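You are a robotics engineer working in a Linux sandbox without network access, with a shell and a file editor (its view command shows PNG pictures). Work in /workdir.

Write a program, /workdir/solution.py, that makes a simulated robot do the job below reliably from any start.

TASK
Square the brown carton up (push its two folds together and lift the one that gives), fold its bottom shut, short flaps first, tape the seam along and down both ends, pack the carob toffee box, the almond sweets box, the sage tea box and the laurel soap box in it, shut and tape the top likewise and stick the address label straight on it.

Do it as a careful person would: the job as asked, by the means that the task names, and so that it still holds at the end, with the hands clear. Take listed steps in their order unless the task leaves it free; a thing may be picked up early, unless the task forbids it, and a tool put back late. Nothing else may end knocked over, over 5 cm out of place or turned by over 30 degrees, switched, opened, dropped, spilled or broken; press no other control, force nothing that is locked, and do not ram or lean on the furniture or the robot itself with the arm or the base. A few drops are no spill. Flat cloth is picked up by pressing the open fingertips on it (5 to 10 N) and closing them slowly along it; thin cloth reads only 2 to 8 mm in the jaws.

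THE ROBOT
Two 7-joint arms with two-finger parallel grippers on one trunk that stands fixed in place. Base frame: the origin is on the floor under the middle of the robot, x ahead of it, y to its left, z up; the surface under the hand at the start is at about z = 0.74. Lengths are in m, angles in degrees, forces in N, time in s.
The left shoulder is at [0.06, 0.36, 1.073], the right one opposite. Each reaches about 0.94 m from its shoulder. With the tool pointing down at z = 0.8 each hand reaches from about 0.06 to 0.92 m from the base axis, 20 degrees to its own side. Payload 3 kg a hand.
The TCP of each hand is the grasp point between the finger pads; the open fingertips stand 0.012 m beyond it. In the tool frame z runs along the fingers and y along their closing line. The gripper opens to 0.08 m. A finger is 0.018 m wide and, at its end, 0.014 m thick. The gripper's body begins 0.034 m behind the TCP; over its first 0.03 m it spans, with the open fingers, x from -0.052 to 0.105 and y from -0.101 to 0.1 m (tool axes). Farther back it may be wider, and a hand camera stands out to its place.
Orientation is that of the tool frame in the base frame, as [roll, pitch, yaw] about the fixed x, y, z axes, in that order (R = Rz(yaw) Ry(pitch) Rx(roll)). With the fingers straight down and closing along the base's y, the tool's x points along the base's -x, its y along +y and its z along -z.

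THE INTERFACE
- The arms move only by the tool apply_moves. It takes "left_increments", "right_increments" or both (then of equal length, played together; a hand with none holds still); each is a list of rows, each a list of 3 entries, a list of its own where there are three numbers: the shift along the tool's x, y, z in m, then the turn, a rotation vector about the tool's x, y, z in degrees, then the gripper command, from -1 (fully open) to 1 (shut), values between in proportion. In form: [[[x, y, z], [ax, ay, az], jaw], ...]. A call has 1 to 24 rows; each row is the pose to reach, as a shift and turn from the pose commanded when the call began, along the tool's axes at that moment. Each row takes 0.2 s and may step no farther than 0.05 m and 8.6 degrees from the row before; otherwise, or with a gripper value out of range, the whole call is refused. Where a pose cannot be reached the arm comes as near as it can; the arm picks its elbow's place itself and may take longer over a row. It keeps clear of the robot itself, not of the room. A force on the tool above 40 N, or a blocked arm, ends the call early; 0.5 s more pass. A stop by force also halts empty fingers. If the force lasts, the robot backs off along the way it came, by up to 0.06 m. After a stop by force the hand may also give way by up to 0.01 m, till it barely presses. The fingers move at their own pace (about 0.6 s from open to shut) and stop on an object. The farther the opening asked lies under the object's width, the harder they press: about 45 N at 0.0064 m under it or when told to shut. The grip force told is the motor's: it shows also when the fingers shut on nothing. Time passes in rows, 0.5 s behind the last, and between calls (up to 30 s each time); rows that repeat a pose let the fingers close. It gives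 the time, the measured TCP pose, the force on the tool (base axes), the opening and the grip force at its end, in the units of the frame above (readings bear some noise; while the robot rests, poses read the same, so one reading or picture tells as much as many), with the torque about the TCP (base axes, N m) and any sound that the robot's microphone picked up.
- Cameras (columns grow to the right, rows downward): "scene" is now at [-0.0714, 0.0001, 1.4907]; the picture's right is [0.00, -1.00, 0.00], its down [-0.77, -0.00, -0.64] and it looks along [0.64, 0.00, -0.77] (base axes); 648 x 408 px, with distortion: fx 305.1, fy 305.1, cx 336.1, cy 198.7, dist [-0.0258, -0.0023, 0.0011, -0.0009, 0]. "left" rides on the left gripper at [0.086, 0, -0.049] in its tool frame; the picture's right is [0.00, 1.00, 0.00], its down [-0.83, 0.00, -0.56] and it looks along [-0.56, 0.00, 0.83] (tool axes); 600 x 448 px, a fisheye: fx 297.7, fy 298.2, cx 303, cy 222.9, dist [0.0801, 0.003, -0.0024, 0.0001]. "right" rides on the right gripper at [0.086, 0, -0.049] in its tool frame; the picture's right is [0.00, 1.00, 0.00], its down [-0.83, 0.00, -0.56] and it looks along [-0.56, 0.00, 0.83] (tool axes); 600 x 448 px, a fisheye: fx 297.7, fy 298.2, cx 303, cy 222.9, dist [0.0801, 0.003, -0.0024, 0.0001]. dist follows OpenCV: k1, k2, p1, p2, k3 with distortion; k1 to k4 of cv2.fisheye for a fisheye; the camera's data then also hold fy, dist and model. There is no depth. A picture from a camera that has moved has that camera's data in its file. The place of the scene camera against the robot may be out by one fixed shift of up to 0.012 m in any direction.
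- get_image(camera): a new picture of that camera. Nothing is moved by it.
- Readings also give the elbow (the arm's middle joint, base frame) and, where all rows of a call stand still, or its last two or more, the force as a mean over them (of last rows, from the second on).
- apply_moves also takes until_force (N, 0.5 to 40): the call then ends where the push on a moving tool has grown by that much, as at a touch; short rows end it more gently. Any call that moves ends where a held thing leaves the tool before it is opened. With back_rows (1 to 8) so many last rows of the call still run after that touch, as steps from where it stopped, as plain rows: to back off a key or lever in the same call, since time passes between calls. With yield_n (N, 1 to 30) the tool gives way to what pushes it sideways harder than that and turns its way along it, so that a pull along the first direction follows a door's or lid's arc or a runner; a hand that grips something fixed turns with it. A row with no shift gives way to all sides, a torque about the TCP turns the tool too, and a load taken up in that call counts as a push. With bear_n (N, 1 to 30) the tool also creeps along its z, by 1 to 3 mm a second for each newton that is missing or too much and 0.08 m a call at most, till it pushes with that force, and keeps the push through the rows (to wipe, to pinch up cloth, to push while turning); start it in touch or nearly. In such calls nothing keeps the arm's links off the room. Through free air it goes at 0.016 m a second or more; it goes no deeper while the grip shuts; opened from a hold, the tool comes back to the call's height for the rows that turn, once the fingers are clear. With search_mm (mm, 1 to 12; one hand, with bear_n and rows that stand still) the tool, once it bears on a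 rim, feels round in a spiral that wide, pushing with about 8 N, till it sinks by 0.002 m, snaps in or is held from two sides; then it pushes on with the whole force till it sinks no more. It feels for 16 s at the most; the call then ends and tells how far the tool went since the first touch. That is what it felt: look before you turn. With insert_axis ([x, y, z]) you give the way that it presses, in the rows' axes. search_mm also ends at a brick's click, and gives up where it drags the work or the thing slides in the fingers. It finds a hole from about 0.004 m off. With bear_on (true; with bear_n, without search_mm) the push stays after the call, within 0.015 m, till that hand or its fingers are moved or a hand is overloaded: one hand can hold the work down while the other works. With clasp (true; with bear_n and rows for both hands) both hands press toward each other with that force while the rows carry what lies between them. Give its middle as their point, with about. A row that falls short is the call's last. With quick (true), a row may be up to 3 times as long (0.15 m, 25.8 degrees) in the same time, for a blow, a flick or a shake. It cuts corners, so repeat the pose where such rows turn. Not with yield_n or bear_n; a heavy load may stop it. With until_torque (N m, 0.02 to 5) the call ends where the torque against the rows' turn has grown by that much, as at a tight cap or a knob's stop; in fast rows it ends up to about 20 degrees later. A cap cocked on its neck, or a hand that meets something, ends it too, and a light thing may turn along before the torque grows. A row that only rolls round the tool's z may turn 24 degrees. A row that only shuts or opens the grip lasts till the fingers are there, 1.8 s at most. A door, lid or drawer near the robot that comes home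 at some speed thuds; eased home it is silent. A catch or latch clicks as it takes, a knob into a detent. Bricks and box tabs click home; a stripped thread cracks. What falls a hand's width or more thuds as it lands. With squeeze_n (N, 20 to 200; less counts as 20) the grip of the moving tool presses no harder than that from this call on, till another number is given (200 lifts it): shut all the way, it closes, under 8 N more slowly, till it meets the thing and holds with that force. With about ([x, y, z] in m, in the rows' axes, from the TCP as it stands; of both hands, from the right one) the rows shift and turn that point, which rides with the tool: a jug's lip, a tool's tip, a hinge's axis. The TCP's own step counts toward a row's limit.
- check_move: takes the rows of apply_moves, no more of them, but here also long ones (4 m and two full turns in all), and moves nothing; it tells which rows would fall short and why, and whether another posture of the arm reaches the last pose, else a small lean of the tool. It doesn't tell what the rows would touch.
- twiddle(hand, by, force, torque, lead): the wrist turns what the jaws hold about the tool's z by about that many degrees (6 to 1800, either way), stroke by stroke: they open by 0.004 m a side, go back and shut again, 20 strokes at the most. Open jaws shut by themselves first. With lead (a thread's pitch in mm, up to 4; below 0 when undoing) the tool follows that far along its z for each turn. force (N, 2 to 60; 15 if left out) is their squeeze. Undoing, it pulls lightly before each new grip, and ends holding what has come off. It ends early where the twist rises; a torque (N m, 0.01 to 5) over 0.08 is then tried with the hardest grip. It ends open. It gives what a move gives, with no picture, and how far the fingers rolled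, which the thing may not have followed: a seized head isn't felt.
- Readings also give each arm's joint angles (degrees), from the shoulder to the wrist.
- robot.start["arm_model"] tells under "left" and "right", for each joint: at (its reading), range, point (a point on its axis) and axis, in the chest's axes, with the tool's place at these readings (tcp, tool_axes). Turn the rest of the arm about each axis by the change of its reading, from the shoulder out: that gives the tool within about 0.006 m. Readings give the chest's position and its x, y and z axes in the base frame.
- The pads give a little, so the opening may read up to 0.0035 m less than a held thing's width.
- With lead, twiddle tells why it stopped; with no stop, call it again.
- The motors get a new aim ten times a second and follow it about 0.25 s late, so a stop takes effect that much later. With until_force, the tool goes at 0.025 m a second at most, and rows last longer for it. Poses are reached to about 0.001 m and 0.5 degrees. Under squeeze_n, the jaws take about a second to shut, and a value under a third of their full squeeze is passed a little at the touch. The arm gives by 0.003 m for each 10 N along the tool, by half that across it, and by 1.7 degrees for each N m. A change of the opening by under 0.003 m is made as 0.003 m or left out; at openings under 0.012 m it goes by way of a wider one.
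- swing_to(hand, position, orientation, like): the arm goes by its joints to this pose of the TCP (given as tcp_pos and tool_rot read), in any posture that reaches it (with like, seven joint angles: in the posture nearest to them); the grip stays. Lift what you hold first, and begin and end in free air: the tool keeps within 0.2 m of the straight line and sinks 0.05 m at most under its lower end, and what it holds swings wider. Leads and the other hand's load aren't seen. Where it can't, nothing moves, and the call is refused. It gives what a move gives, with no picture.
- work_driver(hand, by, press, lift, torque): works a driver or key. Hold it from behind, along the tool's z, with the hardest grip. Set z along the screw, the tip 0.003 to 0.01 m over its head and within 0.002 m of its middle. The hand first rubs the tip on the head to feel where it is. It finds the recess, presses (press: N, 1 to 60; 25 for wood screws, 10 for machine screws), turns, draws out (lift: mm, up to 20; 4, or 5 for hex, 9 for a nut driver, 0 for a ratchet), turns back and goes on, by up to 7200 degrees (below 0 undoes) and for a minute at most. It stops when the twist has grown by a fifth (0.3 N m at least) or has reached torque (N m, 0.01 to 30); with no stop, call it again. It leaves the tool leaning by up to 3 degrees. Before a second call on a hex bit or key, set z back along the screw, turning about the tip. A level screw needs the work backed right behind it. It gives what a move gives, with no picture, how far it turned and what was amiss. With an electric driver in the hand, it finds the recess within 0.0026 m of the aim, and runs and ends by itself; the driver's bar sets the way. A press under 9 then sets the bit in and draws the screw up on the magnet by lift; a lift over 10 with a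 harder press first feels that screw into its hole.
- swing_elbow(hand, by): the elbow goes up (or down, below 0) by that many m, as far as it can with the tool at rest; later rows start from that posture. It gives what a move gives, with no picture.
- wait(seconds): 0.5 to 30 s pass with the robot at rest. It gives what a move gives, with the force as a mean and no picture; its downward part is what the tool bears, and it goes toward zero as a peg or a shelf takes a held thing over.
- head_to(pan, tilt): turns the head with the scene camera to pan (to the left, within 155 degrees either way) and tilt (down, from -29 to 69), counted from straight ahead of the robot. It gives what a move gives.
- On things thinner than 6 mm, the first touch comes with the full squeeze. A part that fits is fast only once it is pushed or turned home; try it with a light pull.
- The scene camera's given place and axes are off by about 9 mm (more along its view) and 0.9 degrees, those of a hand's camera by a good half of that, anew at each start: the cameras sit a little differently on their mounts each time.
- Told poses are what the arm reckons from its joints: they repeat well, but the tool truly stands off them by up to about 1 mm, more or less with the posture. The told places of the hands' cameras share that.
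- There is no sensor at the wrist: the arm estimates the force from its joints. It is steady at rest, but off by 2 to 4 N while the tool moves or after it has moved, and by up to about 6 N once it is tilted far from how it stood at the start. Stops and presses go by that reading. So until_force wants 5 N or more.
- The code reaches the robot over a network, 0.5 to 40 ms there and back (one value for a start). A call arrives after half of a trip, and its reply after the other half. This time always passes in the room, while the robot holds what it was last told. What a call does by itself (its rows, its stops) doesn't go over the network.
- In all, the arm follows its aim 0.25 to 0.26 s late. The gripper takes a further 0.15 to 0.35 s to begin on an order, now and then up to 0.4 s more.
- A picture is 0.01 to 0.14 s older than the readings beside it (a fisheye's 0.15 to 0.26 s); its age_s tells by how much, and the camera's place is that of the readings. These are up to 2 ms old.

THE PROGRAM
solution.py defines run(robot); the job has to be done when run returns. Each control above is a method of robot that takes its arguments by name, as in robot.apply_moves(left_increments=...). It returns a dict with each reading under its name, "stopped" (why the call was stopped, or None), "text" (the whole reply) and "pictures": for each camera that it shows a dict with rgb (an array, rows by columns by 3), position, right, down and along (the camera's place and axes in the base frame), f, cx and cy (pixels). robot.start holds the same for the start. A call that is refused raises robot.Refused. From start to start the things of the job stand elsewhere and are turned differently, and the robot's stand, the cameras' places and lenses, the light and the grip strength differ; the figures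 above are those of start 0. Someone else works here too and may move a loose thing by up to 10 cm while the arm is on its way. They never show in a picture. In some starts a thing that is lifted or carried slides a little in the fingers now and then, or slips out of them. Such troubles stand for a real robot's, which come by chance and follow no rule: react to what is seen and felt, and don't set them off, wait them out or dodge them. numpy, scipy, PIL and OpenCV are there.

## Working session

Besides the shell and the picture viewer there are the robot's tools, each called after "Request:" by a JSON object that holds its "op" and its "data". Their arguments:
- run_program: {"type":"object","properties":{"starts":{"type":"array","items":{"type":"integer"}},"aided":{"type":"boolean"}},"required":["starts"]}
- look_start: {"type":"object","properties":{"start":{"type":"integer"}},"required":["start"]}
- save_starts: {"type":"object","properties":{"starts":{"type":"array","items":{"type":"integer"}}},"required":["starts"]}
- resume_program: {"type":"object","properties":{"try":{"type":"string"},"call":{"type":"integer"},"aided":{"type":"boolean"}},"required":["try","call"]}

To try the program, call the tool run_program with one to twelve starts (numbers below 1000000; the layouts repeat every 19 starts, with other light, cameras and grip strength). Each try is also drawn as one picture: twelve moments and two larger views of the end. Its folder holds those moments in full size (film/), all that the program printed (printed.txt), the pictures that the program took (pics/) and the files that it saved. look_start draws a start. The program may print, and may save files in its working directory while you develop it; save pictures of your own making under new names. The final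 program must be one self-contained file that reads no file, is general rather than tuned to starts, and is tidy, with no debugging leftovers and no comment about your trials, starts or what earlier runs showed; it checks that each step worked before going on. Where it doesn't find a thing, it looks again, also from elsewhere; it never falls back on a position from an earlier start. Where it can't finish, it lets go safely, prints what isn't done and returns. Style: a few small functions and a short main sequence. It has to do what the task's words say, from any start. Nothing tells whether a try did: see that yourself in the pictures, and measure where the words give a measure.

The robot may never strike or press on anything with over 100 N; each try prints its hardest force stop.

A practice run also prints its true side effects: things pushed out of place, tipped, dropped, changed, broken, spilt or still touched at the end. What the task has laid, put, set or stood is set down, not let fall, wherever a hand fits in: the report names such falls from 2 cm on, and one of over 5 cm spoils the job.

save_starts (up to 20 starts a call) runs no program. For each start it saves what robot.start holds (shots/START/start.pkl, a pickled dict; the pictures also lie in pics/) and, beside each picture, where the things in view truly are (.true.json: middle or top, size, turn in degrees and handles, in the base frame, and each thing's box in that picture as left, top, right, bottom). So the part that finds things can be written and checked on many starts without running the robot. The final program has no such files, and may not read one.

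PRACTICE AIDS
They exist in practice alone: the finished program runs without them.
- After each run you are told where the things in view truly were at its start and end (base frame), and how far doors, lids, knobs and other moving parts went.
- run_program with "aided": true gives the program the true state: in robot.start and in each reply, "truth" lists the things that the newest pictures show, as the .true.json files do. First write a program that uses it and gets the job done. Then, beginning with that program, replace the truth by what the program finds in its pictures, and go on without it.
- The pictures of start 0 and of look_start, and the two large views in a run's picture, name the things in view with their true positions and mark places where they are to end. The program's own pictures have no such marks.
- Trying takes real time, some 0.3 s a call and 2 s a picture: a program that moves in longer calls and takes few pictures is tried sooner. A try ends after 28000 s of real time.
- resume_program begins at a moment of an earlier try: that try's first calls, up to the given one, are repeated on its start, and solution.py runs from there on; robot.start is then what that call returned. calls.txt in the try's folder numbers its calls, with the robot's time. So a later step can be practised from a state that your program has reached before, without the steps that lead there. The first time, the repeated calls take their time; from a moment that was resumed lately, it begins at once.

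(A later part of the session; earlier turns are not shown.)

Request:
{"op": "run_program", "data": {"starts": [0,3,5,13,2,7,10,4], "aided": true}}

```text
start 0: the program ran to its end; ended at 1032 s after 541 calls; force stops 0; side effects: pp gun is still touched; picture: runs/067_start0/film.png
truly, at the start (base frame, m): brown carton middle [0.557, -0.233, 0.742], turned -113.0 degrees; carob toffee box middle [0.452, -0.058, 0.756], turned -88.0 degrees; brown carton inside top [0.52, -0.218, 0.818], turned -113.0 degrees; almond sweets box middle [0.396, 0.173, 0.758], turned 113.0 degrees; sage tea box middle [0.393, 0.041, 0.76], turned 93.0 degrees; laurel soap box middle [0.5, 0.209, 0.755], turned 101.0 degrees; address label middle [0.648, 0.0, 0.815], turned -116.0 degrees; brown carton back top flap middle [0.576, -0.404, 0.751], turned to 0.0 degrees (shut 90.0, open 0.0); brown carton back wall middle [0.499, -0.371, 0.751], turned to 178.0 degrees (shut 90.0, open 0.0); brown carton front top flap middle [0.634, -0.266, 0.742], turned to 0.0 degrees (shut 90.0, open 0.0); brown carton left top flap middle [0.64, -0.241, 0.748], turned to 0.0 degrees (shut 90.0, open 0.0); brown carton back bottom flap middle [0.421, -0.339, 0.751], turned to 0.0 degrees (shut 90.0, open 0.0); label feeder middle [0.671, -0.011, 0.777], turned -116.0 degrees; brown carton left wall middle [0.567, -0.21, 0.748], turned to 2.0 degrees (shut 90.0, open 0.0); brown carton front bottom flap middle [0.48, -0.2, 0.742], turned to 0.0 degrees (shut 90.0, open 0.0); brown carton left bottom flap middle [0.493, -0.179, 0.748], turned to 0.0 degrees (shut 90.0, open 0.0)
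truly, at the end (base frame, m): brown carton middle [0.473, -0.168, 0.861], turned -161.0 degrees; carob toffee box middle [0.498, 0.08, 0.756], turned 0.0 degrees; almond sweets box middle [0.396, 0.173, 0.758], turned 113.0 degrees; sage tea box middle [0.393, 0.041, 0.76], turned 93.0 degrees; laurel soap box middle [0.5, 0.209, 0.755], turned 101.0 degrees; address label middle [0.648, 0.0, 0.815], turned -116.0 degrees; red tape gun middle [0.528, -0.39, 1.173], turned -180.0 degrees; brown carton back bottom flap middle [0.509, -0.287, 0.932], turned to 49.6 degrees (shut 90.0, open 0.0); brown carton right bottom flap middle [0.436, -0.264, 0.904], turned to 88.6 degrees (shut 90.0, open 0.0); brown carton front bottom flap middle [0.482, -0.192, 0.936], turned to 41.4 degrees (shut 90.0, open 0.0); brown carton left bottom flap middle [0.556, -0.219, 0.904], turned to 88.4 degrees (shut 90.0, open 0.0); brown carton back wall middle [0.518, -0.315, 0.861], turned to 92.4 degrees (shut 90.0, open 0.0); brown carton right wall middle [0.4, -0.275, 0.861], turned to 87.6 degrees (shut 90.0, open 0.0); brown carton left wall middle [0.592, -0.208, 0.861], turned to 87.6 degrees (shut 90.0, open 0.0)
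truly, parts that move: brown carton back top flap turns from 90 (shut) to 0 (open) degrees: 0 at the start, -0.2 to 8.4 on the way, 1.9 at the end; brown carton back wall turns from 90 (shut) to 0 (open) degrees: 178 at the start, 46.3 to 178 on the way, 92.4 at the end; brown carton front top flap turns from 90 (shut) to 0 (open) degrees: 0 at the start, -3.6 to 1.2 on the way, -1 at the end; brown carton left top flap turns from 90 (shut) to 0 (open) degrees: 0 at the start, 0 to 0 on the way, 0 at the end; brown carton back bottom flap turns from 90 (shut) to 0 (open) degrees: 0 at the start, -45 to 90.3 on the way, 49.6 at the end; brown carton left wall turns from 90 (shut) to 0 (open) degrees: 2 at the start, 2 to 133.7 on the way, 87.6 at the end; brown carton front bottom flap turns from 90 (shut) to 0 (open) degrees: 0 at the start, -45.5 to 90.3 on the way, 41.4 at the end; brown carton left bottom flap turns from 90 (shut) to 0 (open) degrees: 0 at the start, -0.3 to 107.8 on the way, 88.4 at the end
in tape GivenUp() ['a move was stopped (fell short)', 'the carton does not look as it should', 'the carton does not look as it should', 'the carton does not look as it should', 'the hands do not get to the carton']

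start 3: the program ran to its end; ended at 436 s after 249 calls; force stops 0; side effects: none; picture: runs/067_start3/film.png
truly, at the start (base frame, m): brown carton middle [0.405, -0.175, 0.742], turned -90.0 degrees; carob toffee box middle [0.282, -0.033, 0.756], turned -5.0 degrees; brown carton inside top [0.365, -0.175, 0.818], turned -90.0 degrees; almond sweets box middle [0.29, 0.152, 0.758], turned -76.0 degrees; sage tea box middle [0.442, 0.012, 0.76], turned -52.0 degrees; laurel soap box middle [0.468, 0.212, 0.755], turned -92.0 degrees; address label middle [0.535, 0.08, 0.815], turned -90.0 degrees; brown carton back wall middle [0.405, -0.325, 0.751], turned to 178.0 degrees (shut 90.0, open 0.0); brown carton back top flap middle [0.489, -0.325, 0.751], turned to 0.0 degrees (shut 90.0, open 0.0); brown carton back bottom flap middle [0.321, -0.325, 0.751], turned to 0.0 degrees (shut 90.0, open 0.0); label feeder middle [0.561, 0.08, 0.777], turned -90.0 degrees; brown carton front top flap middle [0.489, -0.175, 0.742], turned to 0.0 degrees (shut 90.0, open 0.0); brown carton left wall middle [0.405, -0.15, 0.748], turned to 2.0 degrees (shut 90.0, open 0.0); brown carton left top flap middle [0.485, -0.15, 0.748], turned to 0.0 degrees (shut 90.0, open 0.0); brown carton front bottom flap middle [0.321, -0.175, 0.742], turned to 0.0 degrees (shut 90.0, open 0.0); brown carton left bottom flap middle [0.325, -0.15, 0.748], turned to 0.0 degrees (shut 90.0, open 0.0)
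truly, at the end (base frame, m): brown carton middle [0.349, -0.049, 0.742], turned -84.0 degrees; carob toffee box middle [0.443, 0.34, 0.756], turned 0.0 degrees; brown carton inside top [0.309, -0.053, 0.818], turned -84.0 degrees; almond sweets box middle [0.359, 0.182, 0.758], turned -180.0 degrees; sage tea box middle [0.582, 0.28, 0.76], turned 0.0 degrees; laurel soap box middle [0.468, 0.212, 0.755], turned -92.0 degrees; address label middle [0.535, 0.08, 0.815], turned -90.0 degrees
truly, parts that move: brown carton back wall turns from 90 (shut) to 0 (open) degrees: 178 at the start, 47.1 to 178 on the way, 138.3 at the end; brown carton back top flap turns from 90 (shut) to 0 (open) degrees: 0 at the start, -1.3 to 0.1 on the way, -1.2 at the end; brown carton back bottom flap turns from 90 (shut) to 0 (open) degrees: 0 at the start, 0 to 0.1 on the way, 0.1 at the end; brown carton front top flap turns from 90 (shut) to 0 (open) degrees: 0 at the start, -0.6 to 0.1 on the way, 0 at the end; brown carton left wall turns from 90 (shut) to 0 (open) degrees: 2 at the start, 2 to 132.9 on the way, 41.7 at the end; brown carton left top flap turns from 90 (shut) to 0 (open) degrees: 0 at the start, 0 to 2.3 on the way, 1.6 at the end; brown carton front bottom flap turns from 90 (shut) to 0 (open) degrees: 0 at the start, 0 to 1.1 on the way, 1.1 at the end; brown carton left bottom flap turns from 90 (shut) to 0 (open) degrees: 0 at the start, 0 to 0.4 on the way, 0.4 at the end
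in square_up GivenUp() ['the arms find no way to their next place', 'the arms find no way to their next place', 'the arms find no way to their next place', 'the arms find no way to their next place']

start 5: the program ran to its end; ended at 824 s after 499 calls; force stops 0; side effects: none; picture: runs/067_start5/film.png
truly, at the start (base frame, m): brown carton middle [0.362, -0.209, 0.742], turned -68.0 degrees; carob toffee box middle [0.306, 0.054, 0.756], turned 44.0 degrees; brown carton inside top [0.326, -0.223, 0.818], turned -68.0 degrees; almond sweets box middle [0.49, 0.23, 0.758], turned 71.0 degrees; sage tea box middle [0.429, -0.015, 0.76], turned 95.0 degrees; laurel soap box middle [0.456, 0.093, 0.755], turned 122.0 degrees; address label middle [0.593, 0.069, 0.815], turned -79.0 degrees; label feeder middle [0.619, 0.074, 0.777], turned -79.0 degrees; brown carton back top flap middle [0.496, -0.316, 0.751], turned to 0.0 degrees (shut 90.0, open 0.0); brown carton back wall middle [0.419, -0.348, 0.751], turned to 178.0 degrees (shut 90.0, open 0.0); brown carton front top flap middle [0.44, -0.177, 0.742], turned to 0.0 degrees (shut 90.0, open 0.0); brown carton left top flap middle [0.427, -0.155, 0.748], turned to 0.0 degrees (shut 90.0, open 0.0); brown carton left wall middle [0.353, -0.185, 0.748], turned to 2.0 degrees (shut 90.0, open 0.0); brown carton back bottom flap middle [0.341, -0.379, 0.751], turned to 0.0 degrees (shut 90.0, open 0.0); red tape gun middle [0.459, -0.529, 0.769], turned 6.0 degrees; brown carton front bottom flap middle [0.285, -0.24, 0.742], turned to 0.0 degrees (shut 90.0, open 0.0)
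truly, at the end (base frame, m): brown carton middle [0.483, -0.016, 0.844], turned -51.0 degrees; carob toffee box middle [0.382, 0.24, 0.756], turned 0.0 degrees; almond sweets box middle [0.49, 0.23, 0.758], turned 71.0 degrees; sage tea box middle [0.442, 0.36, 0.76], turned -180.0 degrees; laurel soap box middle [0.559, 0.34, 0.755], turned 180.0 degrees; address label middle [0.593, 0.069, 0.815], turned -79.0 degrees; brown carton right top flap middle [0.473, -0.129, 0.945], turned to 0.0 degrees (shut 90.0, open 0.0); brown carton front top flap middle [0.419, -0.07, 0.844], turned to 1.5 degrees (shut 90.0, open 0.0); brown carton right wall middle [0.535, -0.079, 0.945], turned to 87.4 degrees (shut 90.0, open 0.0); brown carton front bottom flap middle [0.542, -0.016, 0.842], turned to 90.1 degrees (shut 90.0, open 0.0); brown carton back bottom flap middle [0.592, -0.076, 0.845], turned to 90.1 degrees (shut 90.0, open 0.0); brown carton back top flap middle [0.515, -0.187, 0.843], turned to 1.5 degrees (shut 90.0, open 0.0); brown carton left bottom flap middle [0.561, -0.045, 0.78], turned to 89.8 degrees (shut 90.0, open 0.0); brown carton back wall middle [0.581, -0.134, 0.843], turned to 92.6 degrees (shut 90.0, open 0.0); brown carton left top flap middle [0.467, -0.123, 0.743], turned to 1.2 degrees (shut 90.0, open 0.0); brown carton left wall middle [0.529, -0.072, 0.742], turned to 87.4 degrees (shut 90.0, open 0.0)
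truly, parts that move: brown carton back top flap turns from 90 (shut) to 0 (open) degrees: 0 at the start, 0 to 7.1 on the way, 1.5 at the end; brown carton back wall turns from 90 (shut) to 0 (open) degrees: 178 at the start, 46 to 178 on the way, 92.6 at the end; brown carton front top flap turns from 90 (shut) to 0 (open) degrees: 0 at the start, -2.4 to 1.8 on the way, 1.5 at the end; brown carton left top flap turns from 90 (shut) to 0 (open) degrees: 0 at the start, 0 to 1.2 on the way, 1.2 at the end; brown carton left wall turns from 90 (shut) to 0 (open) degrees: 2 at the start, 2 to 134 on the way, 87.4 at the end; brown carton back bottom flap turns from 90 (shut) to 0 (open) degrees: 0 at the start, -45.4 to 90.3 on the way, 90.1 at the end; brown carton front bottom flap turns from 90 (shut) to 0 (open) degrees: 0 at the start, -45.6 to 90.3 on the way, 90.1 at the end; brown carton left bottom flap turns from 90 (shut) to 0 (open) degrees: 0 at the start, 0 to 107.2 on the way, 89.8 at the end
in turn_over GivenUp() ['the sage tea box is not in the hand', 'the carton does not turn over', 'the arms find no way to their next place', 'the arms find no way to their next place', 'the arms find no way to their next place']

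start 13: the program ran to its end; ended at 876 s after 537 calls; force stops 0; side effects: none; picture: runs/067_start13/film.png
truly, at the start (base frame, m): brown carton middle [0.445, -0.181, 0.742], turned -68.0 degrees; carob toffee box middle [0.333, 0.019, 0.756], turned -92.0 degrees; brown carton inside top [0.408, -0.196, 0.818], turned -68.0 degrees; almond sweets box middle [0.386, 0.112, 0.758], turned -11.0 degrees; sage tea box middle [0.476, 0.089, 0.76], turned -80.0 degrees; laurel soap box middle [0.479, 0.218, 0.755], turned 46.0 degrees; address label middle [0.599, 0.181, 0.815], turned -89.0 degrees; brown carton back top flap middle [0.579, -0.288, 0.751], turned to 0.0 degrees (shut 90.0, open 0.0); label feeder middle [0.625, 0.182, 0.777], turned -89.0 degrees; brown carton back wall middle [0.501, -0.32, 0.751], turned to 178.0 degrees (shut 90.0, open 0.0); brown carton front top flap middle [0.523, -0.149, 0.742], turned to 0.0 degrees (shut 90.0, open 0.0); brown carton left top flap middle [0.51, -0.128, 0.748], turned to 0.0 degrees (shut 90.0, open 0.0); brown carton left wall middle [0.436, -0.158, 0.748], turned to 2.0 degrees (shut 90.0, open 0.0); brown carton back bottom flap middle [0.424, -0.351, 0.751], turned to 0.0 degrees (shut 90.0, open 0.0); brown carton front bottom flap middle [0.367, -0.212, 0.742], turned to 0.0 degrees (shut 90.0, open 0.0); brown carton left bottom flap middle [0.361, -0.188, 0.748], turned to 0.0 degrees (shut 90.0, open 0.0)
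truly, at the end (base frame, m): brown carton middle [0.314, -0.209, 0.844], turned -50.0 degrees; carob toffee box middle [0.333, 0.019, 0.756], turned -92.0 degrees; brown carton inside top [0.394, -0.242, 0.84], turned -50.0 degrees; almond sweets box middle [0.358, 0.16, 0.758], turned 180.0 degrees; sage tea box middle [0.439, 0.341, 0.76], turned 0.0 degrees; laurel soap box middle [0.479, 0.218, 0.755], turned 46.0 degrees; address label middle [0.599, 0.181, 0.815], turned -89.0 degrees; brown carton right wall middle [0.367, -0.271, 0.945], turned to 87.5 degrees (shut 90.0, open 0.0); brown carton right top flap middle [0.305, -0.322, 0.945], turned to 0.0 degrees (shut 90.0, open 0.0); brown carton right bottom flap middle [0.398, -0.244, 0.907], turned to 90.0 degrees (shut 90.0, open 0.0); brown carton back wall middle [0.413, -0.327, 0.843], turned to 92.5 degrees (shut 90.0, open 0.0); brown carton back bottom flap middle [0.423, -0.268, 0.845], turned to 90.3 degrees (shut 90.0, open 0.0); brown carton back top flap middle [0.348, -0.38, 0.843], turned to 0.5 degrees (shut 90.0, open 0.0); brown carton front bottom flap middle [0.374, -0.209, 0.842], turned to 90.3 degrees (shut 90.0, open 0.0); red tape gun middle [0.552, -0.543, 0.769], turned 3.0 degrees; brown carton left bottom flap middle [0.393, -0.238, 0.78], turned to 90.0 degrees (shut 90.0, open 0.0)
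truly, parts that move: brown carton back top flap turns from 90 (shut) to 0 (open) degrees: 0 at the start, -1.4 to 6.6 on the way, 0.5 at the end; brown carton back wall turns from 90 (shut) to 0 (open) degrees: 178 at the start, 45.8 to 178 on the way, 92.5 at the end; brown carton front top flap turns from 90 (shut) to 0 (open) degrees: 0 at the start, -1.6 to 2.1 on the way, 1 at the end; brown carton left top flap turns from 90 (shut) to 0 (open) degrees: 0 at the start, 0 to 1.2 on the way, 1.2 at the end; brown carton left wall turns from 90 (shut) to 0 (open) degrees: 2 at the start, 2 to 134.2 on the way, 87.5 at the end; brown carton back bottom flap turns from 90 (shut) to 0 (open) degrees: 0 at the start, -45.2 to 90.4 on the way, 90.3 at the end; brown carton front bottom flap turns from 90 (shut) to 0 (open) degrees: 0 at the start, -45.4 to 90.3 on the way, 90.3 at the end; brown carton left bottom flap turns from 90 (shut) to 0 (open) degrees: 0 at the start, 0 to 107.7 on the way, 90 at the end
in turn_over GivenUp() ['the hands do not get to the carton', 'the hands do not get to the carton', 'the hands do not get to the carton', 'the carton does not look as it should']

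start 2: the program ran to its end; ended at 1097 s after 683 calls; force stops 0; side effects: none; picture: runs/067_start2/film.png
truly, at the start (base frame, m): brown carton middle [0.405, -0.175, 0.742], turned -90.0 degrees; carob toffee box middle [0.333, -0.025, 0.756], turned -179.0 degrees; brown carton inside top [0.365, -0.175, 0.818], turned -90.0 degrees; almond sweets box middle [0.368, 0.108, 0.758], turned 166.0 degrees; sage tea box middle [0.503, -0.034, 0.76], turned -175.0 degrees; laurel soap box middle [0.39, 0.211, 0.755], turned 57.0 degrees; address label middle [0.535, 0.08, 0.815], turned -90.0 degrees; brown carton back top flap middle [0.489, -0.325, 0.751], turned to 0.0 degrees (shut 90.0, open 0.0); brown carton back wall middle [0.405, -0.325, 0.751], turned to 178.0 degrees (shut 90.0, open 0.0); red tape gun middle [0.444, -0.556, 0.769], turned 10.0 degrees; label feeder middle [0.561, 0.08, 0.777], turned -90.0 degrees; brown carton back bottom flap middle [0.321, -0.325, 0.751], turned to 0.0 degrees (shut 90.0, open 0.0); brown carton front top flap middle [0.489, -0.175, 0.742], turned to 0.0 degrees (shut 90.0, open 0.0); brown carton left top flap middle [0.485, -0.15, 0.748], turned to 0.0 degrees (shut 90.0, open 0.0); brown carton left wall middle [0.405, -0.15, 0.748], turned to 2.0 degrees (shut 90.0, open 0.0); leaflet middle [0.809, -0.25, 0.873], turned -90.0 degrees
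truly, at the end (base frame, m): brown carton middle [0.329, -0.167, 0.844], turned -60.0 degrees; carob toffee box middle [0.581, 0.281, 0.756], turned -179.0 degrees; brown carton inside top [0.402, -0.214, 0.84], turned -60.0 degrees; almond sweets box middle [0.442, 0.319, 0.758], turned -179.0 degrees; sage tea box middle [0.679, 0.2, 0.76], turned -179.0 degrees; laurel soap box middle [0.39, 0.211, 0.755], turned 57.0 degrees; address label middle [0.535, 0.08, 0.815], turned -90.0 degrees; brown carton right wall middle [0.37, -0.238, 0.945], turned to 87.5 degrees (shut 90.0, open 0.0); brown carton right top flap middle [0.301, -0.278, 0.946], turned to -1.0 degrees (shut 90.0, open 0.0); brown carton right bottom flap middle [0.406, -0.216, 0.907], turned to 89.9 degrees (shut 90.0, open 0.0); brown carton back wall middle [0.406, -0.3, 0.843], turned to 92.5 degrees (shut 90.0, open 0.0); brown carton back bottom flap middle [0.426, -0.244, 0.845], turned to 90.2 degrees (shut 90.0, open 0.0); brown carton back top flap middle [0.333, -0.342, 0.843], turned to 1.0 degrees (shut 90.0, open 0.0); brown carton front bottom flap middle [0.388, -0.177, 0.842], turned to 90.2 degrees (shut 90.0, open 0.0); red tape gun middle [0.448, -0.557, 0.769], turned 10.0 degrees; brown carton front top flap middle [0.257, -0.21, 0.844], turned to 1.3 degrees (shut 90.0, open 0.0)
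truly, parts that move: brown carton back top flap turns from 90 (shut) to 0 (open) degrees: 0 at the start, 0 to 7.8 on the way, 1 at the end; brown carton back wall turns from 90 (shut) to 0 (open) degrees: 178 at the start, 46.1 to 178 on the way, 92.5 at the end; brown carton back bottom flap turns from 90 (shut) to 0 (open) degrees: 0 at the start, -44.9 to 90.3 on the way, 90.2 at the end; brown carton front top flap turns from 90 (shut) to 0 (open) degrees: 0 at the start, -3.1 to 1.3 on the way, 1.3 at the end; brown carton left top flap turns from 90 (shut) to 0 (open) degrees: 0 at the start, 0 to 3.7 on the way, 1.2 at the end; brown carton left wall turns from 90 (shut) to 0 (open) degrees: 2 at the start, 2 to 133.9 on the way, 87.5 at the end; brown carton front bottom flap turns from 90 (shut) to 0 (open) degrees: 0 at the start, -45.4 to 90.3 on the way, 90.2 at the end; brown carton left bottom flap turns from 90 (shut) to 0 (open) degrees: 0 at the start, -0.1 to 107.9 on the way, 89.9 at the end
in turn_over GivenUp() ['the hands do not get to the carton', 'the hands do not get to the carton', 'the hands do not get to the carton', 'the hands do not get to the carton']

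start 7: the program ran to its end; ended at 731 s after 457 calls; force stops 4, the hardest at 46 N; side effects: pp carton right top is still touched; pp carton right is still touched; picture: runs/067_start7/film.png
truly, at the start (base frame, m): brown carton middle [0.586, -0.197, 0.742], turned 177.0 degrees; carob toffee box middle [0.38, 0.117, 0.756], turned -91.0 degrees; brown carton inside top [0.588, -0.158, 0.818], turned 177.0 degrees; almond sweets box middle [0.371, 0.218, 0.758], turned -93.0 degrees; sage tea box middle [0.556, 0.21, 0.76], turned 173.0 degrees; laurel soap box middle [0.469, 0.004, 0.755], turned -49.0 degrees; address label middle [0.635, 0.08, 0.815], turned -90.0 degrees; brown carton front top flap middle [0.582, -0.281, 0.742], turned to 0.0 degrees (shut 90.0, open 0.0); brown carton back top flap middle [0.432, -0.273, 0.751], turned to 0.0 degrees (shut 90.0, open 0.0); brown carton left top flap middle [0.607, -0.278, 0.748], turned to 0.0 degrees (shut 90.0, open 0.0); brown carton left wall middle [0.611, -0.199, 0.748], turned to 2.0 degrees (shut 90.0, open 0.0); brown carton back wall middle [0.436, -0.189, 0.751], turned to 178.0 degrees (shut 90.0, open 0.0); brown carton right wall middle [0.411, -0.188, 0.744], turned to 2.0 degrees (shut 90.0, open 0.0); label feeder middle [0.661, 0.08, 0.777], turned -90.0 degrees; brown carton left bottom flap middle [0.615, -0.119, 0.748], turned to 0.0 degrees (shut 90.0, open 0.0); brown carton front bottom flap middle [0.591, -0.114, 0.742], turned to 0.0 degrees (shut 90.0, open 0.0)
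truly, at the end (base frame, m): brown carton middle [0.434, -0.077, 0.845], turned -69.0 degrees; carob toffee box middle [0.463, 0.319, 0.756], turned 0.0 degrees; brown carton inside top [0.519, -0.087, 0.843], turned -69.0 degrees; almond sweets box middle [0.371, 0.218, 0.758], turned -93.0 degrees; sage tea box middle [0.556, 0.21, 0.76], turned 173.0 degrees; laurel soap box middle [0.601, 0.32, 0.755], turned 0.0 degrees; address label middle [0.635, 0.08, 0.815], turned -90.0 degrees; brown carton right top flap middle [0.461, -0.182, 0.919], turned to 42.4 degrees (shut 90.0, open 0.0); brown carton right bottom flap middle [0.523, -0.089, 0.91], turned to 89.8 degrees (shut 90.0, open 0.0); brown carton back top flap middle [0.514, -0.232, 0.842], turned to 0.7 degrees (shut 90.0, open 0.0); brown carton front bottom flap middle [0.491, -0.06, 0.845], turned to 90.1 degrees (shut 90.0, open 0.0); brown carton right wall middle [0.499, -0.125, 0.947], turned to 87.4 degrees (shut 90.0, open 0.0); brown carton back bottom flap middle [0.555, -0.104, 0.848], turned to 90.1 degrees (shut 90.0, open 0.0); brown carton back wall middle [0.561, -0.163, 0.845], turned to 92.6 degrees (shut 90.0, open 0.0); brown carton front top flap middle [0.388, -0.146, 0.842], turned to 1.4 degrees (shut 90.0, open 0.0); brown carton left top flap middle [0.451, -0.18, 0.742], turned to 1.9 degrees (shut 90.0, open 0.0)
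truly, parts that move: brown carton front top flap turns from 90 (shut) to 0 (open) degrees: 0 at the start, -2.5 to 2.2 on the way, 1.4 at the end; brown carton back top flap turns from 90 (shut) to 0 (open) degrees: 0 at the start, -0.1 to 6.3 on the way, 0.7 at the end; brown carton left top flap turns from 90 (shut) to 0 (open) degrees: 0 at the start, 0 to 3.6 on the way, 1.9 at the end; brown carton left wall turns from 90 (shut) to 0 (open) degrees: 2 at the start, 2 to 133.5 on the way, 87.6 at the end; brown carton back wall turns from 90 (shut) to 0 (open) degrees: 178 at the start, 46.5 to 178 on the way, 92.6 at the end; brown carton right wall turns from 90 (shut) to 0 (open) degrees: 2 at the start, 2 to 133.5 on the way, 87.4 at the end; brown carton left bottom flap turns from 90 (shut) to 0 (open) degrees: 0 at the start, 0 to 107.1 on the way, 89.9 at the end; brown carton front bottom flap turns from 90 (shut) to 0 (open) degrees: 0 at the start, -45.3 to 90.3 on the way, 90.1 at the end
in turn_over GivenUp() ['a move was stopped (stopped in row 2 (left hand): the force ', 'a move was stopped (stopped in row 4 (left hand): the force ', 'a move was stopped (stopped in row 3 (left hand): the force ', 'a move was stopped (stopped in row 5 (left hand): the force ']

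start 10: the program ran to its end; ended at 818 s after 479 calls; force stops 0; side effects: none; picture: runs/067_start10/film.png
truly, at the start (base frame, m): brown carton middle [0.416, -0.182, 0.742], turned -20.0 degrees; carob toffee box middle [0.502, 0.068, 0.756], turned -11.0 degrees; brown carton inside top [0.403, -0.219, 0.818], turned -20.0 degrees; almond sweets box middle [0.393, 0.173, 0.758], turned -2.0 degrees; sage tea box middle [0.381, 0.028, 0.76], turned -57.0 degrees; laurel soap box middle [0.513, 0.166, 0.755], turned 71.0 degrees; address label middle [0.631, 0.048, 0.815], turned -74.0 degrees; brown carton back bottom flap middle [0.528, -0.313, 0.751], turned to 0.0 degrees (shut 90.0, open 0.0); brown carton front bottom flap middle [0.387, -0.261, 0.742], turned to 0.0 degrees (shut 90.0, open 0.0); label feeder middle [0.656, 0.055, 0.777], turned -74.0 degrees; brown carton left bottom flap middle [0.365, -0.248, 0.748], turned to 0.0 degrees (shut 90.0, open 0.0); brown carton back wall middle [0.557, -0.234, 0.751], turned to 178.0 degrees (shut 90.0, open 0.0); brown carton left wall middle [0.393, -0.173, 0.748], turned to 2.0 degrees (shut 90.0, open 0.0); brown carton left top flap middle [0.421, -0.098, 0.748], turned to 0.0 degrees (shut 90.0, open 0.0); brown carton front top flap middle [0.446, -0.103, 0.742], turned to 0.0 degrees (shut 90.0, open 0.0); red tape gun middle [0.479, -0.515, 0.769], turned -4.0 degrees
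truly, at the end (base frame, m): brown carton middle [0.527, -0.042, 0.844], turned -63.0 degrees; carob toffee box middle [0.461, 0.4, 0.756], turned 0.0 degrees; almond sweets box middle [0.581, 0.28, 0.758], turned 0.0 degrees; sage tea box middle [0.461, 0.279, 0.76], turned 0.0 degrees; laurel soap box middle [0.513, 0.166, 0.755], turned 71.0 degrees; address label middle [0.631, 0.048, 0.815], turned -74.0 degrees
truly, parts that move: brown carton back bottom flap turns from 90 (shut) to 0 (open) degrees: 0 at the start, -45.4 to 90.4 on the way, 90.2 at the end; brown carton front bottom flap turns from 90 (shut) to 0 (open) degrees: 0 at the start, -44.8 to 90.3 on the way, 90.2 at the end; brown carton left bottom flap turns from 90 (shut) to 0 (open) degrees: 0 at the start, -0.4 to 106.4 on the way, 89.9 at the end; brown carton back wall turns from 90 (shut) to 0 (open) degrees: 178 at the start, 46.9 to 178 on the way, 92.4 at the end; brown carton left wall turns from 90 (shut) to 0 (open) degrees: 2 at the start, 2 to 133.1 on the way, 87.6 at the end; brown carton left top flap turns from 90 (shut) to 0 (open) degrees: 0 at the start, 0 to 1.3 on the way, 1.2 at the end; brown carton front top flap turns from 90 (shut) to 0 (open) degrees: 0 at the start, -2.1 to 1.9 on the way, 1.5 at the end; brown carton back top flap turns from 90 (shut) to 0 (open) degrees: 0 at the start, 0 to 7.4 on the way, 1.4 at the end
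in turn_over GivenUp() ['a move was stopped (stopped in row 7 (left hand): the held t', 'a move was stopped (stopped in row 8 (left hand): the held t', 'the arms find no way to their next place', 'the arms find no way to their next place', 'the arms find no way to their next place', 'the arms find no way to their next place']

start 4: the program ran to its end; ended at 663 s after 414 calls; force stops 0; side effects: pp carton front bottom is still touched; picture: runs/067_start4/film.png
truly, at the start (base frame, m): brown carton middle [0.405, -0.125, 0.742], turned -90.0 degrees; carob toffee box middle [0.296, 0.278, 0.756], turned 166.0 degrees; brown carton inside top [0.365, -0.125, 0.818], turned -90.0 degrees; almond sweets box middle [0.301, 0.123, 0.758], turned -172.0 degrees; sage tea box middle [0.426, 0.055, 0.76], turned -107.0 degrees; laurel soap box middle [0.419, 0.171, 0.755], turned 22.0 degrees; address label middle [0.535, 0.13, 0.815], turned -90.0 degrees; brown carton back top flap middle [0.489, -0.275, 0.751], turned to 0.0 degrees (shut 90.0, open 0.0); brown carton front top flap middle [0.489, -0.125, 0.742], turned to 0.0 degrees (shut 90.0, open 0.0); brown carton back wall middle [0.405, -0.275, 0.751], turned to 178.0 degrees (shut 90.0, open 0.0); brown carton left top flap middle [0.485, -0.1, 0.748], turned to 0.0 degrees (shut 90.0, open 0.0); brown carton left wall middle [0.405, -0.1, 0.748], turned to 2.0 degrees (shut 90.0, open 0.0); leaflet middle [0.809, -0.2, 0.873], turned -90.0 degrees; brown carton back bottom flap middle [0.321, -0.275, 0.751], turned to 0.0 degrees (shut 90.0, open 0.0); label feeder middle [0.561, 0.13, 0.777], turned -90.0 degrees; brown carton front bottom flap middle [0.321, -0.125,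 0.742], turned to 0.0 degrees (shut 90.0, open 0.0)
truly, at the end (base frame, m): brown carton middle [0.226, -0.218, 0.787], turned 30.0 degrees; carob toffee box middle [0.296, 0.278, 0.756], turned 166.0 degrees; brown carton inside top [0.264, -0.285, 0.748], turned 30.0 degrees; almond sweets box middle [0.44, 0.299, 0.758], turned 0.0 degrees; sage tea box middle [0.562, 0.32, 0.76], turned 0.0 degrees; laurel soap box middle [0.419, 0.171, 0.755], turned 22.0 degrees; address label middle [0.542, 0.138, 0.815], turned -95.0 degrees
truly, parts that move: brown carton back top flap turns from 90 (shut) to 0 (open) degrees: 0 at the start, 0 to 7.2 on the way, 0.5 at the end; brown carton front top flap turns from 90 (shut) to 0 (open) degrees: 0 at the start, -1.5 to 5 on the way, 1.3 at the end; brown carton back wall turns from 90 (shut) to 0 (open) degrees: 178 at the start, 46 to 178 on the way, 92.6 at the end; brown carton left top flap turns from 90 (shut) to 0 (open) degrees: 0 at the start, 0 to 1.2 on the way, 1 at the end; brown carton left wall turns from 90 (shut) to 0 (open) degrees: 2 at the start, 2 to 134 on the way, 87.4 at the end; brown carton back bottom flap turns from 90 (shut) to 0 (open) degrees: 0 at the start, -45.2 to 90.3 on the way, 90.2 at the end; brown carton front bottom flap turns from 90 (shut) to 0 (open) degrees: 0 at the start, -44.9 to 90.3 on the way, 90.2 at the end; brown carton left bottom flap turns from 90 (shut) to 0 (open) degrees: 0 at the start, 0 to 106.5 on the way, 90 at the end
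in turn_over GivenUp() ['the arms find no way to their next place', 'the arms find no way to their next place', 'the arms find no way to their next place', 'the arms find no way to their next place']
```

```bash
cd /workdir; wc -l src/*.py; cat src/job.py
```

```text
  151 src/arms.py
  145 src/camera.py
   55 src/dev.py
   68 src/devrun.py
  336 src/job.py
  232 src/layout.py
  100 src/motion.py
  136 src/reach.py
  134 src/scene.py
  139 src/sight.py
  245 src/strokes.py
 1741 total


CARRY = 0.97
BOTTOM_UP, TOP_UP = partial(standing, ON_FLAPS, 0), partial(standing, ON_BOTTOM, 90)
UPRIGHT, SPLAYED, CREASED = (90, 0, 0, 0, 0), (90, -48, 0, -48, 0), (90, -46, 30, -46, 30)
HALF_SHUT, FOLDED, SHUT = (90, -46, 55, -46, 55), (90, 44, 86, 44, 86), (90, 90, 90, 90, 90)


def set_down(scene, steps, jaw, height, force):
    """Lowers what a hand holds till it stands, and lets go of it."""
    arms, hand = scene.arms, scene.holder
    arms.play(steps[:-1])
    arms.glide(hand, CREEP, steps[-1][hand], until_force=force)
    scene.hold()
    arms.play(releasing(hand, arms.aimed[hand], jaw, height))
    arms.settle()


def put_on_table(scene):
    """Puts the held box or tape gun at its place."""
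    name, hand = scene.held, scene.holder
    scene.places[name] = scene.homes[name]
    grips = box_grips(scene.places[name]) if name in BOXES else [scene.places[name] @ GRIP]
    courses = [lowering(hand, hovering(grip, -0.001), CARRY) for grip in grips]
    set_down(scene, courses[scene.arms.ready(*courses)], 0.078 if name in BOXES else 0.05, 0.9, 10)
    scene.find(name, scene.view(hand))


def let_go(scene):
    """After a mishap the hands back off and put down what they still hold."""
    if scene.held not in (None, "label") and scene.arms.width(scene.holder) < 0.012:
        scene.hold()
    scene.arms.back_off(scene.holder)
    if scene.held not in (None, "label"):
        put_on_table(scene)
    scene.arms.withdraw()


def insist(step, scene, *given):
    """Makes a step, and makes it again after a mishap."""
    for tries in range(4):
        try:
            if tries:
                let_go(scene)
            return step(scene, *given)
        except Failed as trouble:
            print(trouble)
    raise GivenUp


def free_box(scene, name):
    """Slides a box away from whatever leaves the hand no room to take it."""
    arms = scene.arms
    for _ in range(3):
        if grip_room(blocks_without(arms, name), scene.places[name]) > 0.008:
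            return
        shift, yaws = choose_nudge(arms, scene.table, name, scene.places[name])
        ways = [(hand, yaw) for hand in HANDS for yaw in yaws]
        hand, yaw = ways[scene.at_thing(name, lambda: [nudging(hand, scene.places[name], shift, yaw) for hand, yaw in ways])]
        arms.play(nudging(hand, scene.places[name], shift, yaw))
        arms.settle()
        scene.find(name, scene.view(hand))


def take_box(scene, name, goal):
    """Picks a box up, if possible so that the hand can go straight on to a goal."""
    def picking(hand, k):
        grip = box_grips(scene.places[name])[k]
        return grasping(hand, grip, 0.078) + lifting(hand, grip, CARRY)

    arms = scene.arms
    if name not in arms.blocks:
        scene.find(name)
    free_box(scene, name)
    ways = [(hand, k, lowering(hand, goal, CARRY)) for hand in HANDS for k in (0, 1)]
    direct = [(hand, k, rest) for hand, k, rest in ways if arms.plan(picking(hand, k) + rest, [name, "carton"])[0] > 0]
    ways = direct or [(hand, k, []) for hand, k, rest in ways if arms.plan(rest, [name, "carton"])[0] > 0]
    check(ways, f"no hand can bring the {name} to its place")
    hand, k, _ = ways[scene.at_thing(name, lambda: [picking(hand, k) + rest for hand, k, rest in ways])]
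    arms.play(picking(hand, k)[:-2], squeeze_n=20)
    check(abs(arms.width(hand) - BOXES[name][1]) < 0.006, f"the {name} is not in the hand")
    scene.hold(name, hand)
    scene.homes[name] = scene.places[name]
    arms.play(picking(hand, k)[-2:])


def park_box(scene, name):
    spots = parking_spots(scene.arms, scene.table, name, scene.needed, scene.bench)
    spot = next((B for B in spots[:30] if scene.arms.plan(lowering("left", box_grips(B)[1], CARRY), [name])[0] > 0), None)
    check(spot is not None, f"there is no room for the {name}")
    take_box(scene, name, box_grips(spot)[1])
    scene.homes[name] = spot
    put_on_table(scene)


def clear_boxes(scene):
    """Parks the boxes that stand where the carton or the hands are to go."""
    blocks = scene.arms.blocks
    for name in sorted(set(BOXES) & set(blocks), key=lambda name: -grip_room(blocks_without(scene.arms, name), scene.places[name])):
        if clearance(scene.needed, blocks[name]) < 0.012:
            insist(park_box, scene, name)


def work(scene, courses, *states, goal=None, play=Arms.play):
    """Goes through one of some courses on the carton, then looks whether it is in one of the states that this leads to or as it was."""
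    clear_boxes(scene)
    steps = scene.at_carton(courses)
    before = scene.shape, scene.angles
    scene.expect(scene.carton, before, *states)
    play(scene.arms, steps)
    scene.arms.settle()
    scene.expect(scene.carton if goal is None else goal, *states, before)
    scene.look()


def look_around(scene):
    scene.survey()
    scene.calibrate()
    scene.survey()


def choose_places(scene):
    """The weaker the jaws, the farther the tape gun has to lean back to press on a wall without prying them open."""
    arms = scene.arms
    arms.play(way("right", EASY, arms.aimed["right"], jaw=0), squeeze_n=200)
    arms.settle()
    lean = np.interp(arms.reading["right_gripper_force"], [24, 28, 33], [-32, -22, 0])
    scene.bench, scene.lean = choose_bench(arms, scene.table, scene.places, lean)


def lay_out(scene):
    """Makes room, and drags the flat carton to where both hands can work on it."""
    arms = scene.arms
    goal, route = choose_opening(arms, scene.table, scene.carton, scene.bench), []
    for _ in range(7):
        if len(route) < 2 or not close(scene.carton, route[0], 0.03, 10):
            route = [scene.carton] if close(scene.carton, goal, 0.012, 4) else choose_route(arms, scene.table, scene.carton, goal)
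            scene.needed = needed_room(route, scene.bench)
        if len(route) == 1:
            return
        route = route[1:]
        work(scene, lambda: drags(scene.carton, route[0]), (lying, [2]), goal=route[0])
    raise Failed("the carton does not follow the hands")


def roll(arms, steps):
    """Rolls the carton over, with the hands as much closer together as it takes to feel a firm hold."""
    def squeeze():
        return (arms.force("right") - arms.force("left")) @ line / 2

    line = unit(steps[3]["right"][:3, 3] - steps[3]["left"][:3, 3])
    arms.play(steps[:3])
    rest = squeeze()
    arms.play(steps[3:4])
    closer = np.clip((13 + rest - squeeze()) / 4000, 0, 0.004) * line
    arms.play([{**step, "left": shifted(step["left"], closer), "right": shifted(step["right"], -closer)} for step in steps[3:]])


def rim(scene):
    return at_level(scene.carton, BOTTOM_RIM if scene.shape is BOTTOM_UP else TOP_RIM)


def bring_to_bench(scene):
    for _ in range(3):
        if close(scene.carton, scene.bench, 0.012, 4) and abs(scene.angles[0] - 90) < 5:
            return
        work(scene, lambda: [both(carrying, rim(scene), at_level(scene.bench, rim(scene)[2, 3]))], (scene.shape, UPRIGHT),
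             goal=scene.bench, play=partial(Arms.play, squeeze_n=20))
    raise Failed("the carton does not follow the hands")


def square_up(scene):
    """Opens the flat carton into a tube and stands that bottom up."""
    for _ in range(7):
        if scene.shape is BOTTOM_UP:
            return bring_to_bench(scene)
        if scene.angles[0] < 15:
            work(scene, lambda: [opening(scene.carton)], (lying, [24]), (lying, [50]))
        elif scene.angles[0] < 63:
            work(scene, lambda: [overbending(scene.carton, scene.angles[0])], (lying, [76]), (lying, [50]))
        else:
            work(scene, lambda: standing_up(scene.carton, scene.angles[0]), (BOTTOM_UP, UPRIGHT), play=roll)
    raise Failed("the carton does not stay square")


def turn_over(scene):
    for _ in range(5):
        if scene.shape is TOP_UP:
            return bring_to_bench(scene)
        quarter = int(scene.shape is on_end)
        work(scene, lambda: tipping(scene.carton, quarter), [(on_end, ()), (TOP_UP, UPRIGHT)][quarter], play=roll)
    raise Failed("the carton does not turn over")


def splay(scene):
    work(scene, lambda: [both(splaying, rim(scene))], (scene.shape, SPLAYED))
    check(max(scene.angles[1::2]) < -30, "the long flaps do not stay out of the way")


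def fold_short_flaps(scene):
    if scene.shape is BOTTOM_UP:
        work(scene, lambda: [both(creasing, rim(scene))], (scene.shape, CREASED))
    work(scene, lambda: [both(short_folding, rim(scene), 0.014 if scene.shape is BOTTOM_UP else 0.011)], (scene.shape, HALF_SHUT))
    check(min(scene.angles[2::2]) > 35 and abs(scene.angles[0] - 90) < 8, "the short flaps do not stay folded")


def fold_long_flaps(scene):
    work(scene, lambda: [long_folding(rim(scene))], (scene.shape, FOLDED))
    check(min(scene.angles[1::2]) > 25, "the long flaps do not stay folded")


class Strip:
    """Leads the tape gun over the carton and feels with its roller where the walls and the top really are."""

    def __init__(self, arms, C, lean, grip):
        self.arms, self.C, self.lean, self.grip, self.rest = arms, C, lean, grip, None

    def play(self, *stages):
        for stage in stages:
            self.arms.play(taping(self.C, self.lean, self.grip)[stage])

    def roller(self):
        return placed(self.arms.aimed["right"] @ np.linalg.inv(self.grip), ROLLER)

    def senses(self):
        return np.r_[self.arms.force("right") / 1.5, np.array(self.arms.reading["right_torque"]) / 0.12, self.arms.width("right")]

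    def push(self, normal):
        """The push on the roller, from force and torque; weak jaws that give way to it count as more of it."""
        normal, change = self.C[:3, :3] @ normal, self.senses() - self.rest
        each = np.r_[normal / 1.5, np.cross(self.roller() - self.arms.aimed["right"][:3, 3], normal) / 0.12]
        return change[:6] @ each / (each @ each) + 4000 * change[6]

    def feel(self, step, done, place):
        """Steps on till something is felt, and takes the roller to be at a place along that way then."""
        for _ in range(20):
            if done():
                axis = np.abs(unit(step))
                self.C = self.C @ pose(axis * (placed(np.linalg.inv(self.C), self.roller()) - place))
                return
            self.arms.play(way("right", CREEP, shifted(self.arms.aimed["right"], self.C[:3, :3] @ step)))
        raise Failed("the tape gun does not meet the carton")

    def press(self, normal, stage, push, place):
        """Presses the roller on a face and rolls along it; tells whether tape was heard to come off the roll."""
        self.arms.heard = ""
        self.feel(-0.002 * normal, lambda: self.push(normal) > push, place)
        self.play(stage)
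        return "rip" in self.arms.heard

    def lay(self):
        height = self.C[2, 3]
        self.play("near", "before")
        self.rest = self.senses()
        check(any(self.play("before") or self.press(-X, "up", push, -0.11) for push in (6.5, 9, 12)), "the tape does not stick")
        self.feel(0.004 * Z, lambda: self.push(-X) < 3.5, 0.015)
        self.play("onto")
        self.rest = self.senses()
        self.feel(-0.0015 * Z, lambda: self.push(Z) > 6, 0.0115)
        longer = self.C[2, 3] - height
        self.C, self.grip = self.C @ pose([np.sin(np.radians(10 - self.lean)) * longer, 0, -longer]), pose(-longer * X) @ self.grip
        self.play("start", "along", "over")
        self.rest = self.senses()
        down = any(self.press(X, "down", push, 0.11) for push in (6.5, 9, 12))
        self.play("cut", "away")
        check(down, "the tape does not go down the end")


def take_gun(scene):
    arms = scene.arms
    if "tape gun" not in arms.blocks:
        scene.find("tape gun")
    scene.at_thing("tape gun", lambda: [taking_gun(scene.places["tape gun"])])
    steps = taking_gun(scene.places["tape gun"])
    arms.play(steps[:-2], squeeze_n=200)
    check(0.018 < arms.width("right") < 0.026, "the tape gun is not in the hand")
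    scene.hold("tape gun", "right", GRIP)
    scene.homes.setdefault("tape gun", scene.places["tape gun"])
    arms.play(steps[-2:])


def tape(scene):
    take_gun(scene)
    scene.at_carton(lambda: [sum(taping(rim(scene), scene.lean, scene.grip).values(), [])])
    Strip(scene.arms, rim(scene), scene.lean, scene.grip).lay()
    scene.expect(scene.carton, (scene.shape, SHUT), (scene.shape, FOLDED))
    scene.arms.settle()
    scene.look()
    check(min(scene.angles[1::2]) > 80, "the tape does not hold the flaps down")


def return_gun(scene):
    if not scene.held:
        scene.find("tape gun")
        if close(scene.places["tape gun"], scene.homes["tape gun"], 0.045, 25):
            return
        take_gun(scene)
    put_on_table(scene)


def pack_box(scene, name, end, under):
    def course():
        goal = at_level(scene.carton, max(0.8, TABLE + 0.01 + under + BOXES[name][2])) @ pose([end * 0.042, 0, 0], aim(-Z, -end * X))
        return lowering(scene.holder or "left", goal, CARRY)

    if name not in scene.arms.blocks:
        scene.find(name)
    if (np.abs(placed(np.linalg.inv(scene.carton), scene.places[name][:3, 3])[:2]) < [LONG, WIDE]).all():
        return scene.arms.blocks.pop(name)
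    take_box(scene, name, course()[-1]["left"])
    set_down(scene, scene.at_carton(lambda: [course()]), 0.062, CARRY, 25)


def pack(scene):
    stacks = {1: 0, -1: 0}
    for name, end in zip(BOXES, (1, -1, -1, 1)):
        insist(pack_box, scene, name, end, stacks[end])
        stacks[end] += BOXES[name][2]


def stick_label(scene):
    def sticking_courses(hand, side):
        frames = [rim(scene) @ level(0, n, 0.002, yaw) for n in (0.036, -0.036) for yaw in (0, 180)]
        return [sticking(hand, F, side) for F in frames]

    arms = scene.arms
    ways = [(hand, side) for hand in HANDS for side in (1, -1)]
    ways = [(hand, side) for hand, side in ways if any(arms.plan(steps, ["carton"])[0] > 0 for steps in sticking_courses(hand, side))]
    check(ways, "no hand can bring the label to the carton")
    hand, side = ways[scene.at_thing("label", lambda: [peeling(hand, scene.places["label"], side) for hand, side in ways])]
    arms.play(peeling(hand, scene.places["label"], side), squeeze_n=20)
    arms.play(scene.at_carton(lambda: sticking_courses(hand, side)))


STEPS = [look_around, choose_places, lay_out, square_up, splay, fold_short_flaps, fold_long_flaps, tape, return_gun, turn_over,
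         splay, pack, fold_short_flaps, fold_long_flaps, tape, return_gun, stick_label]
```

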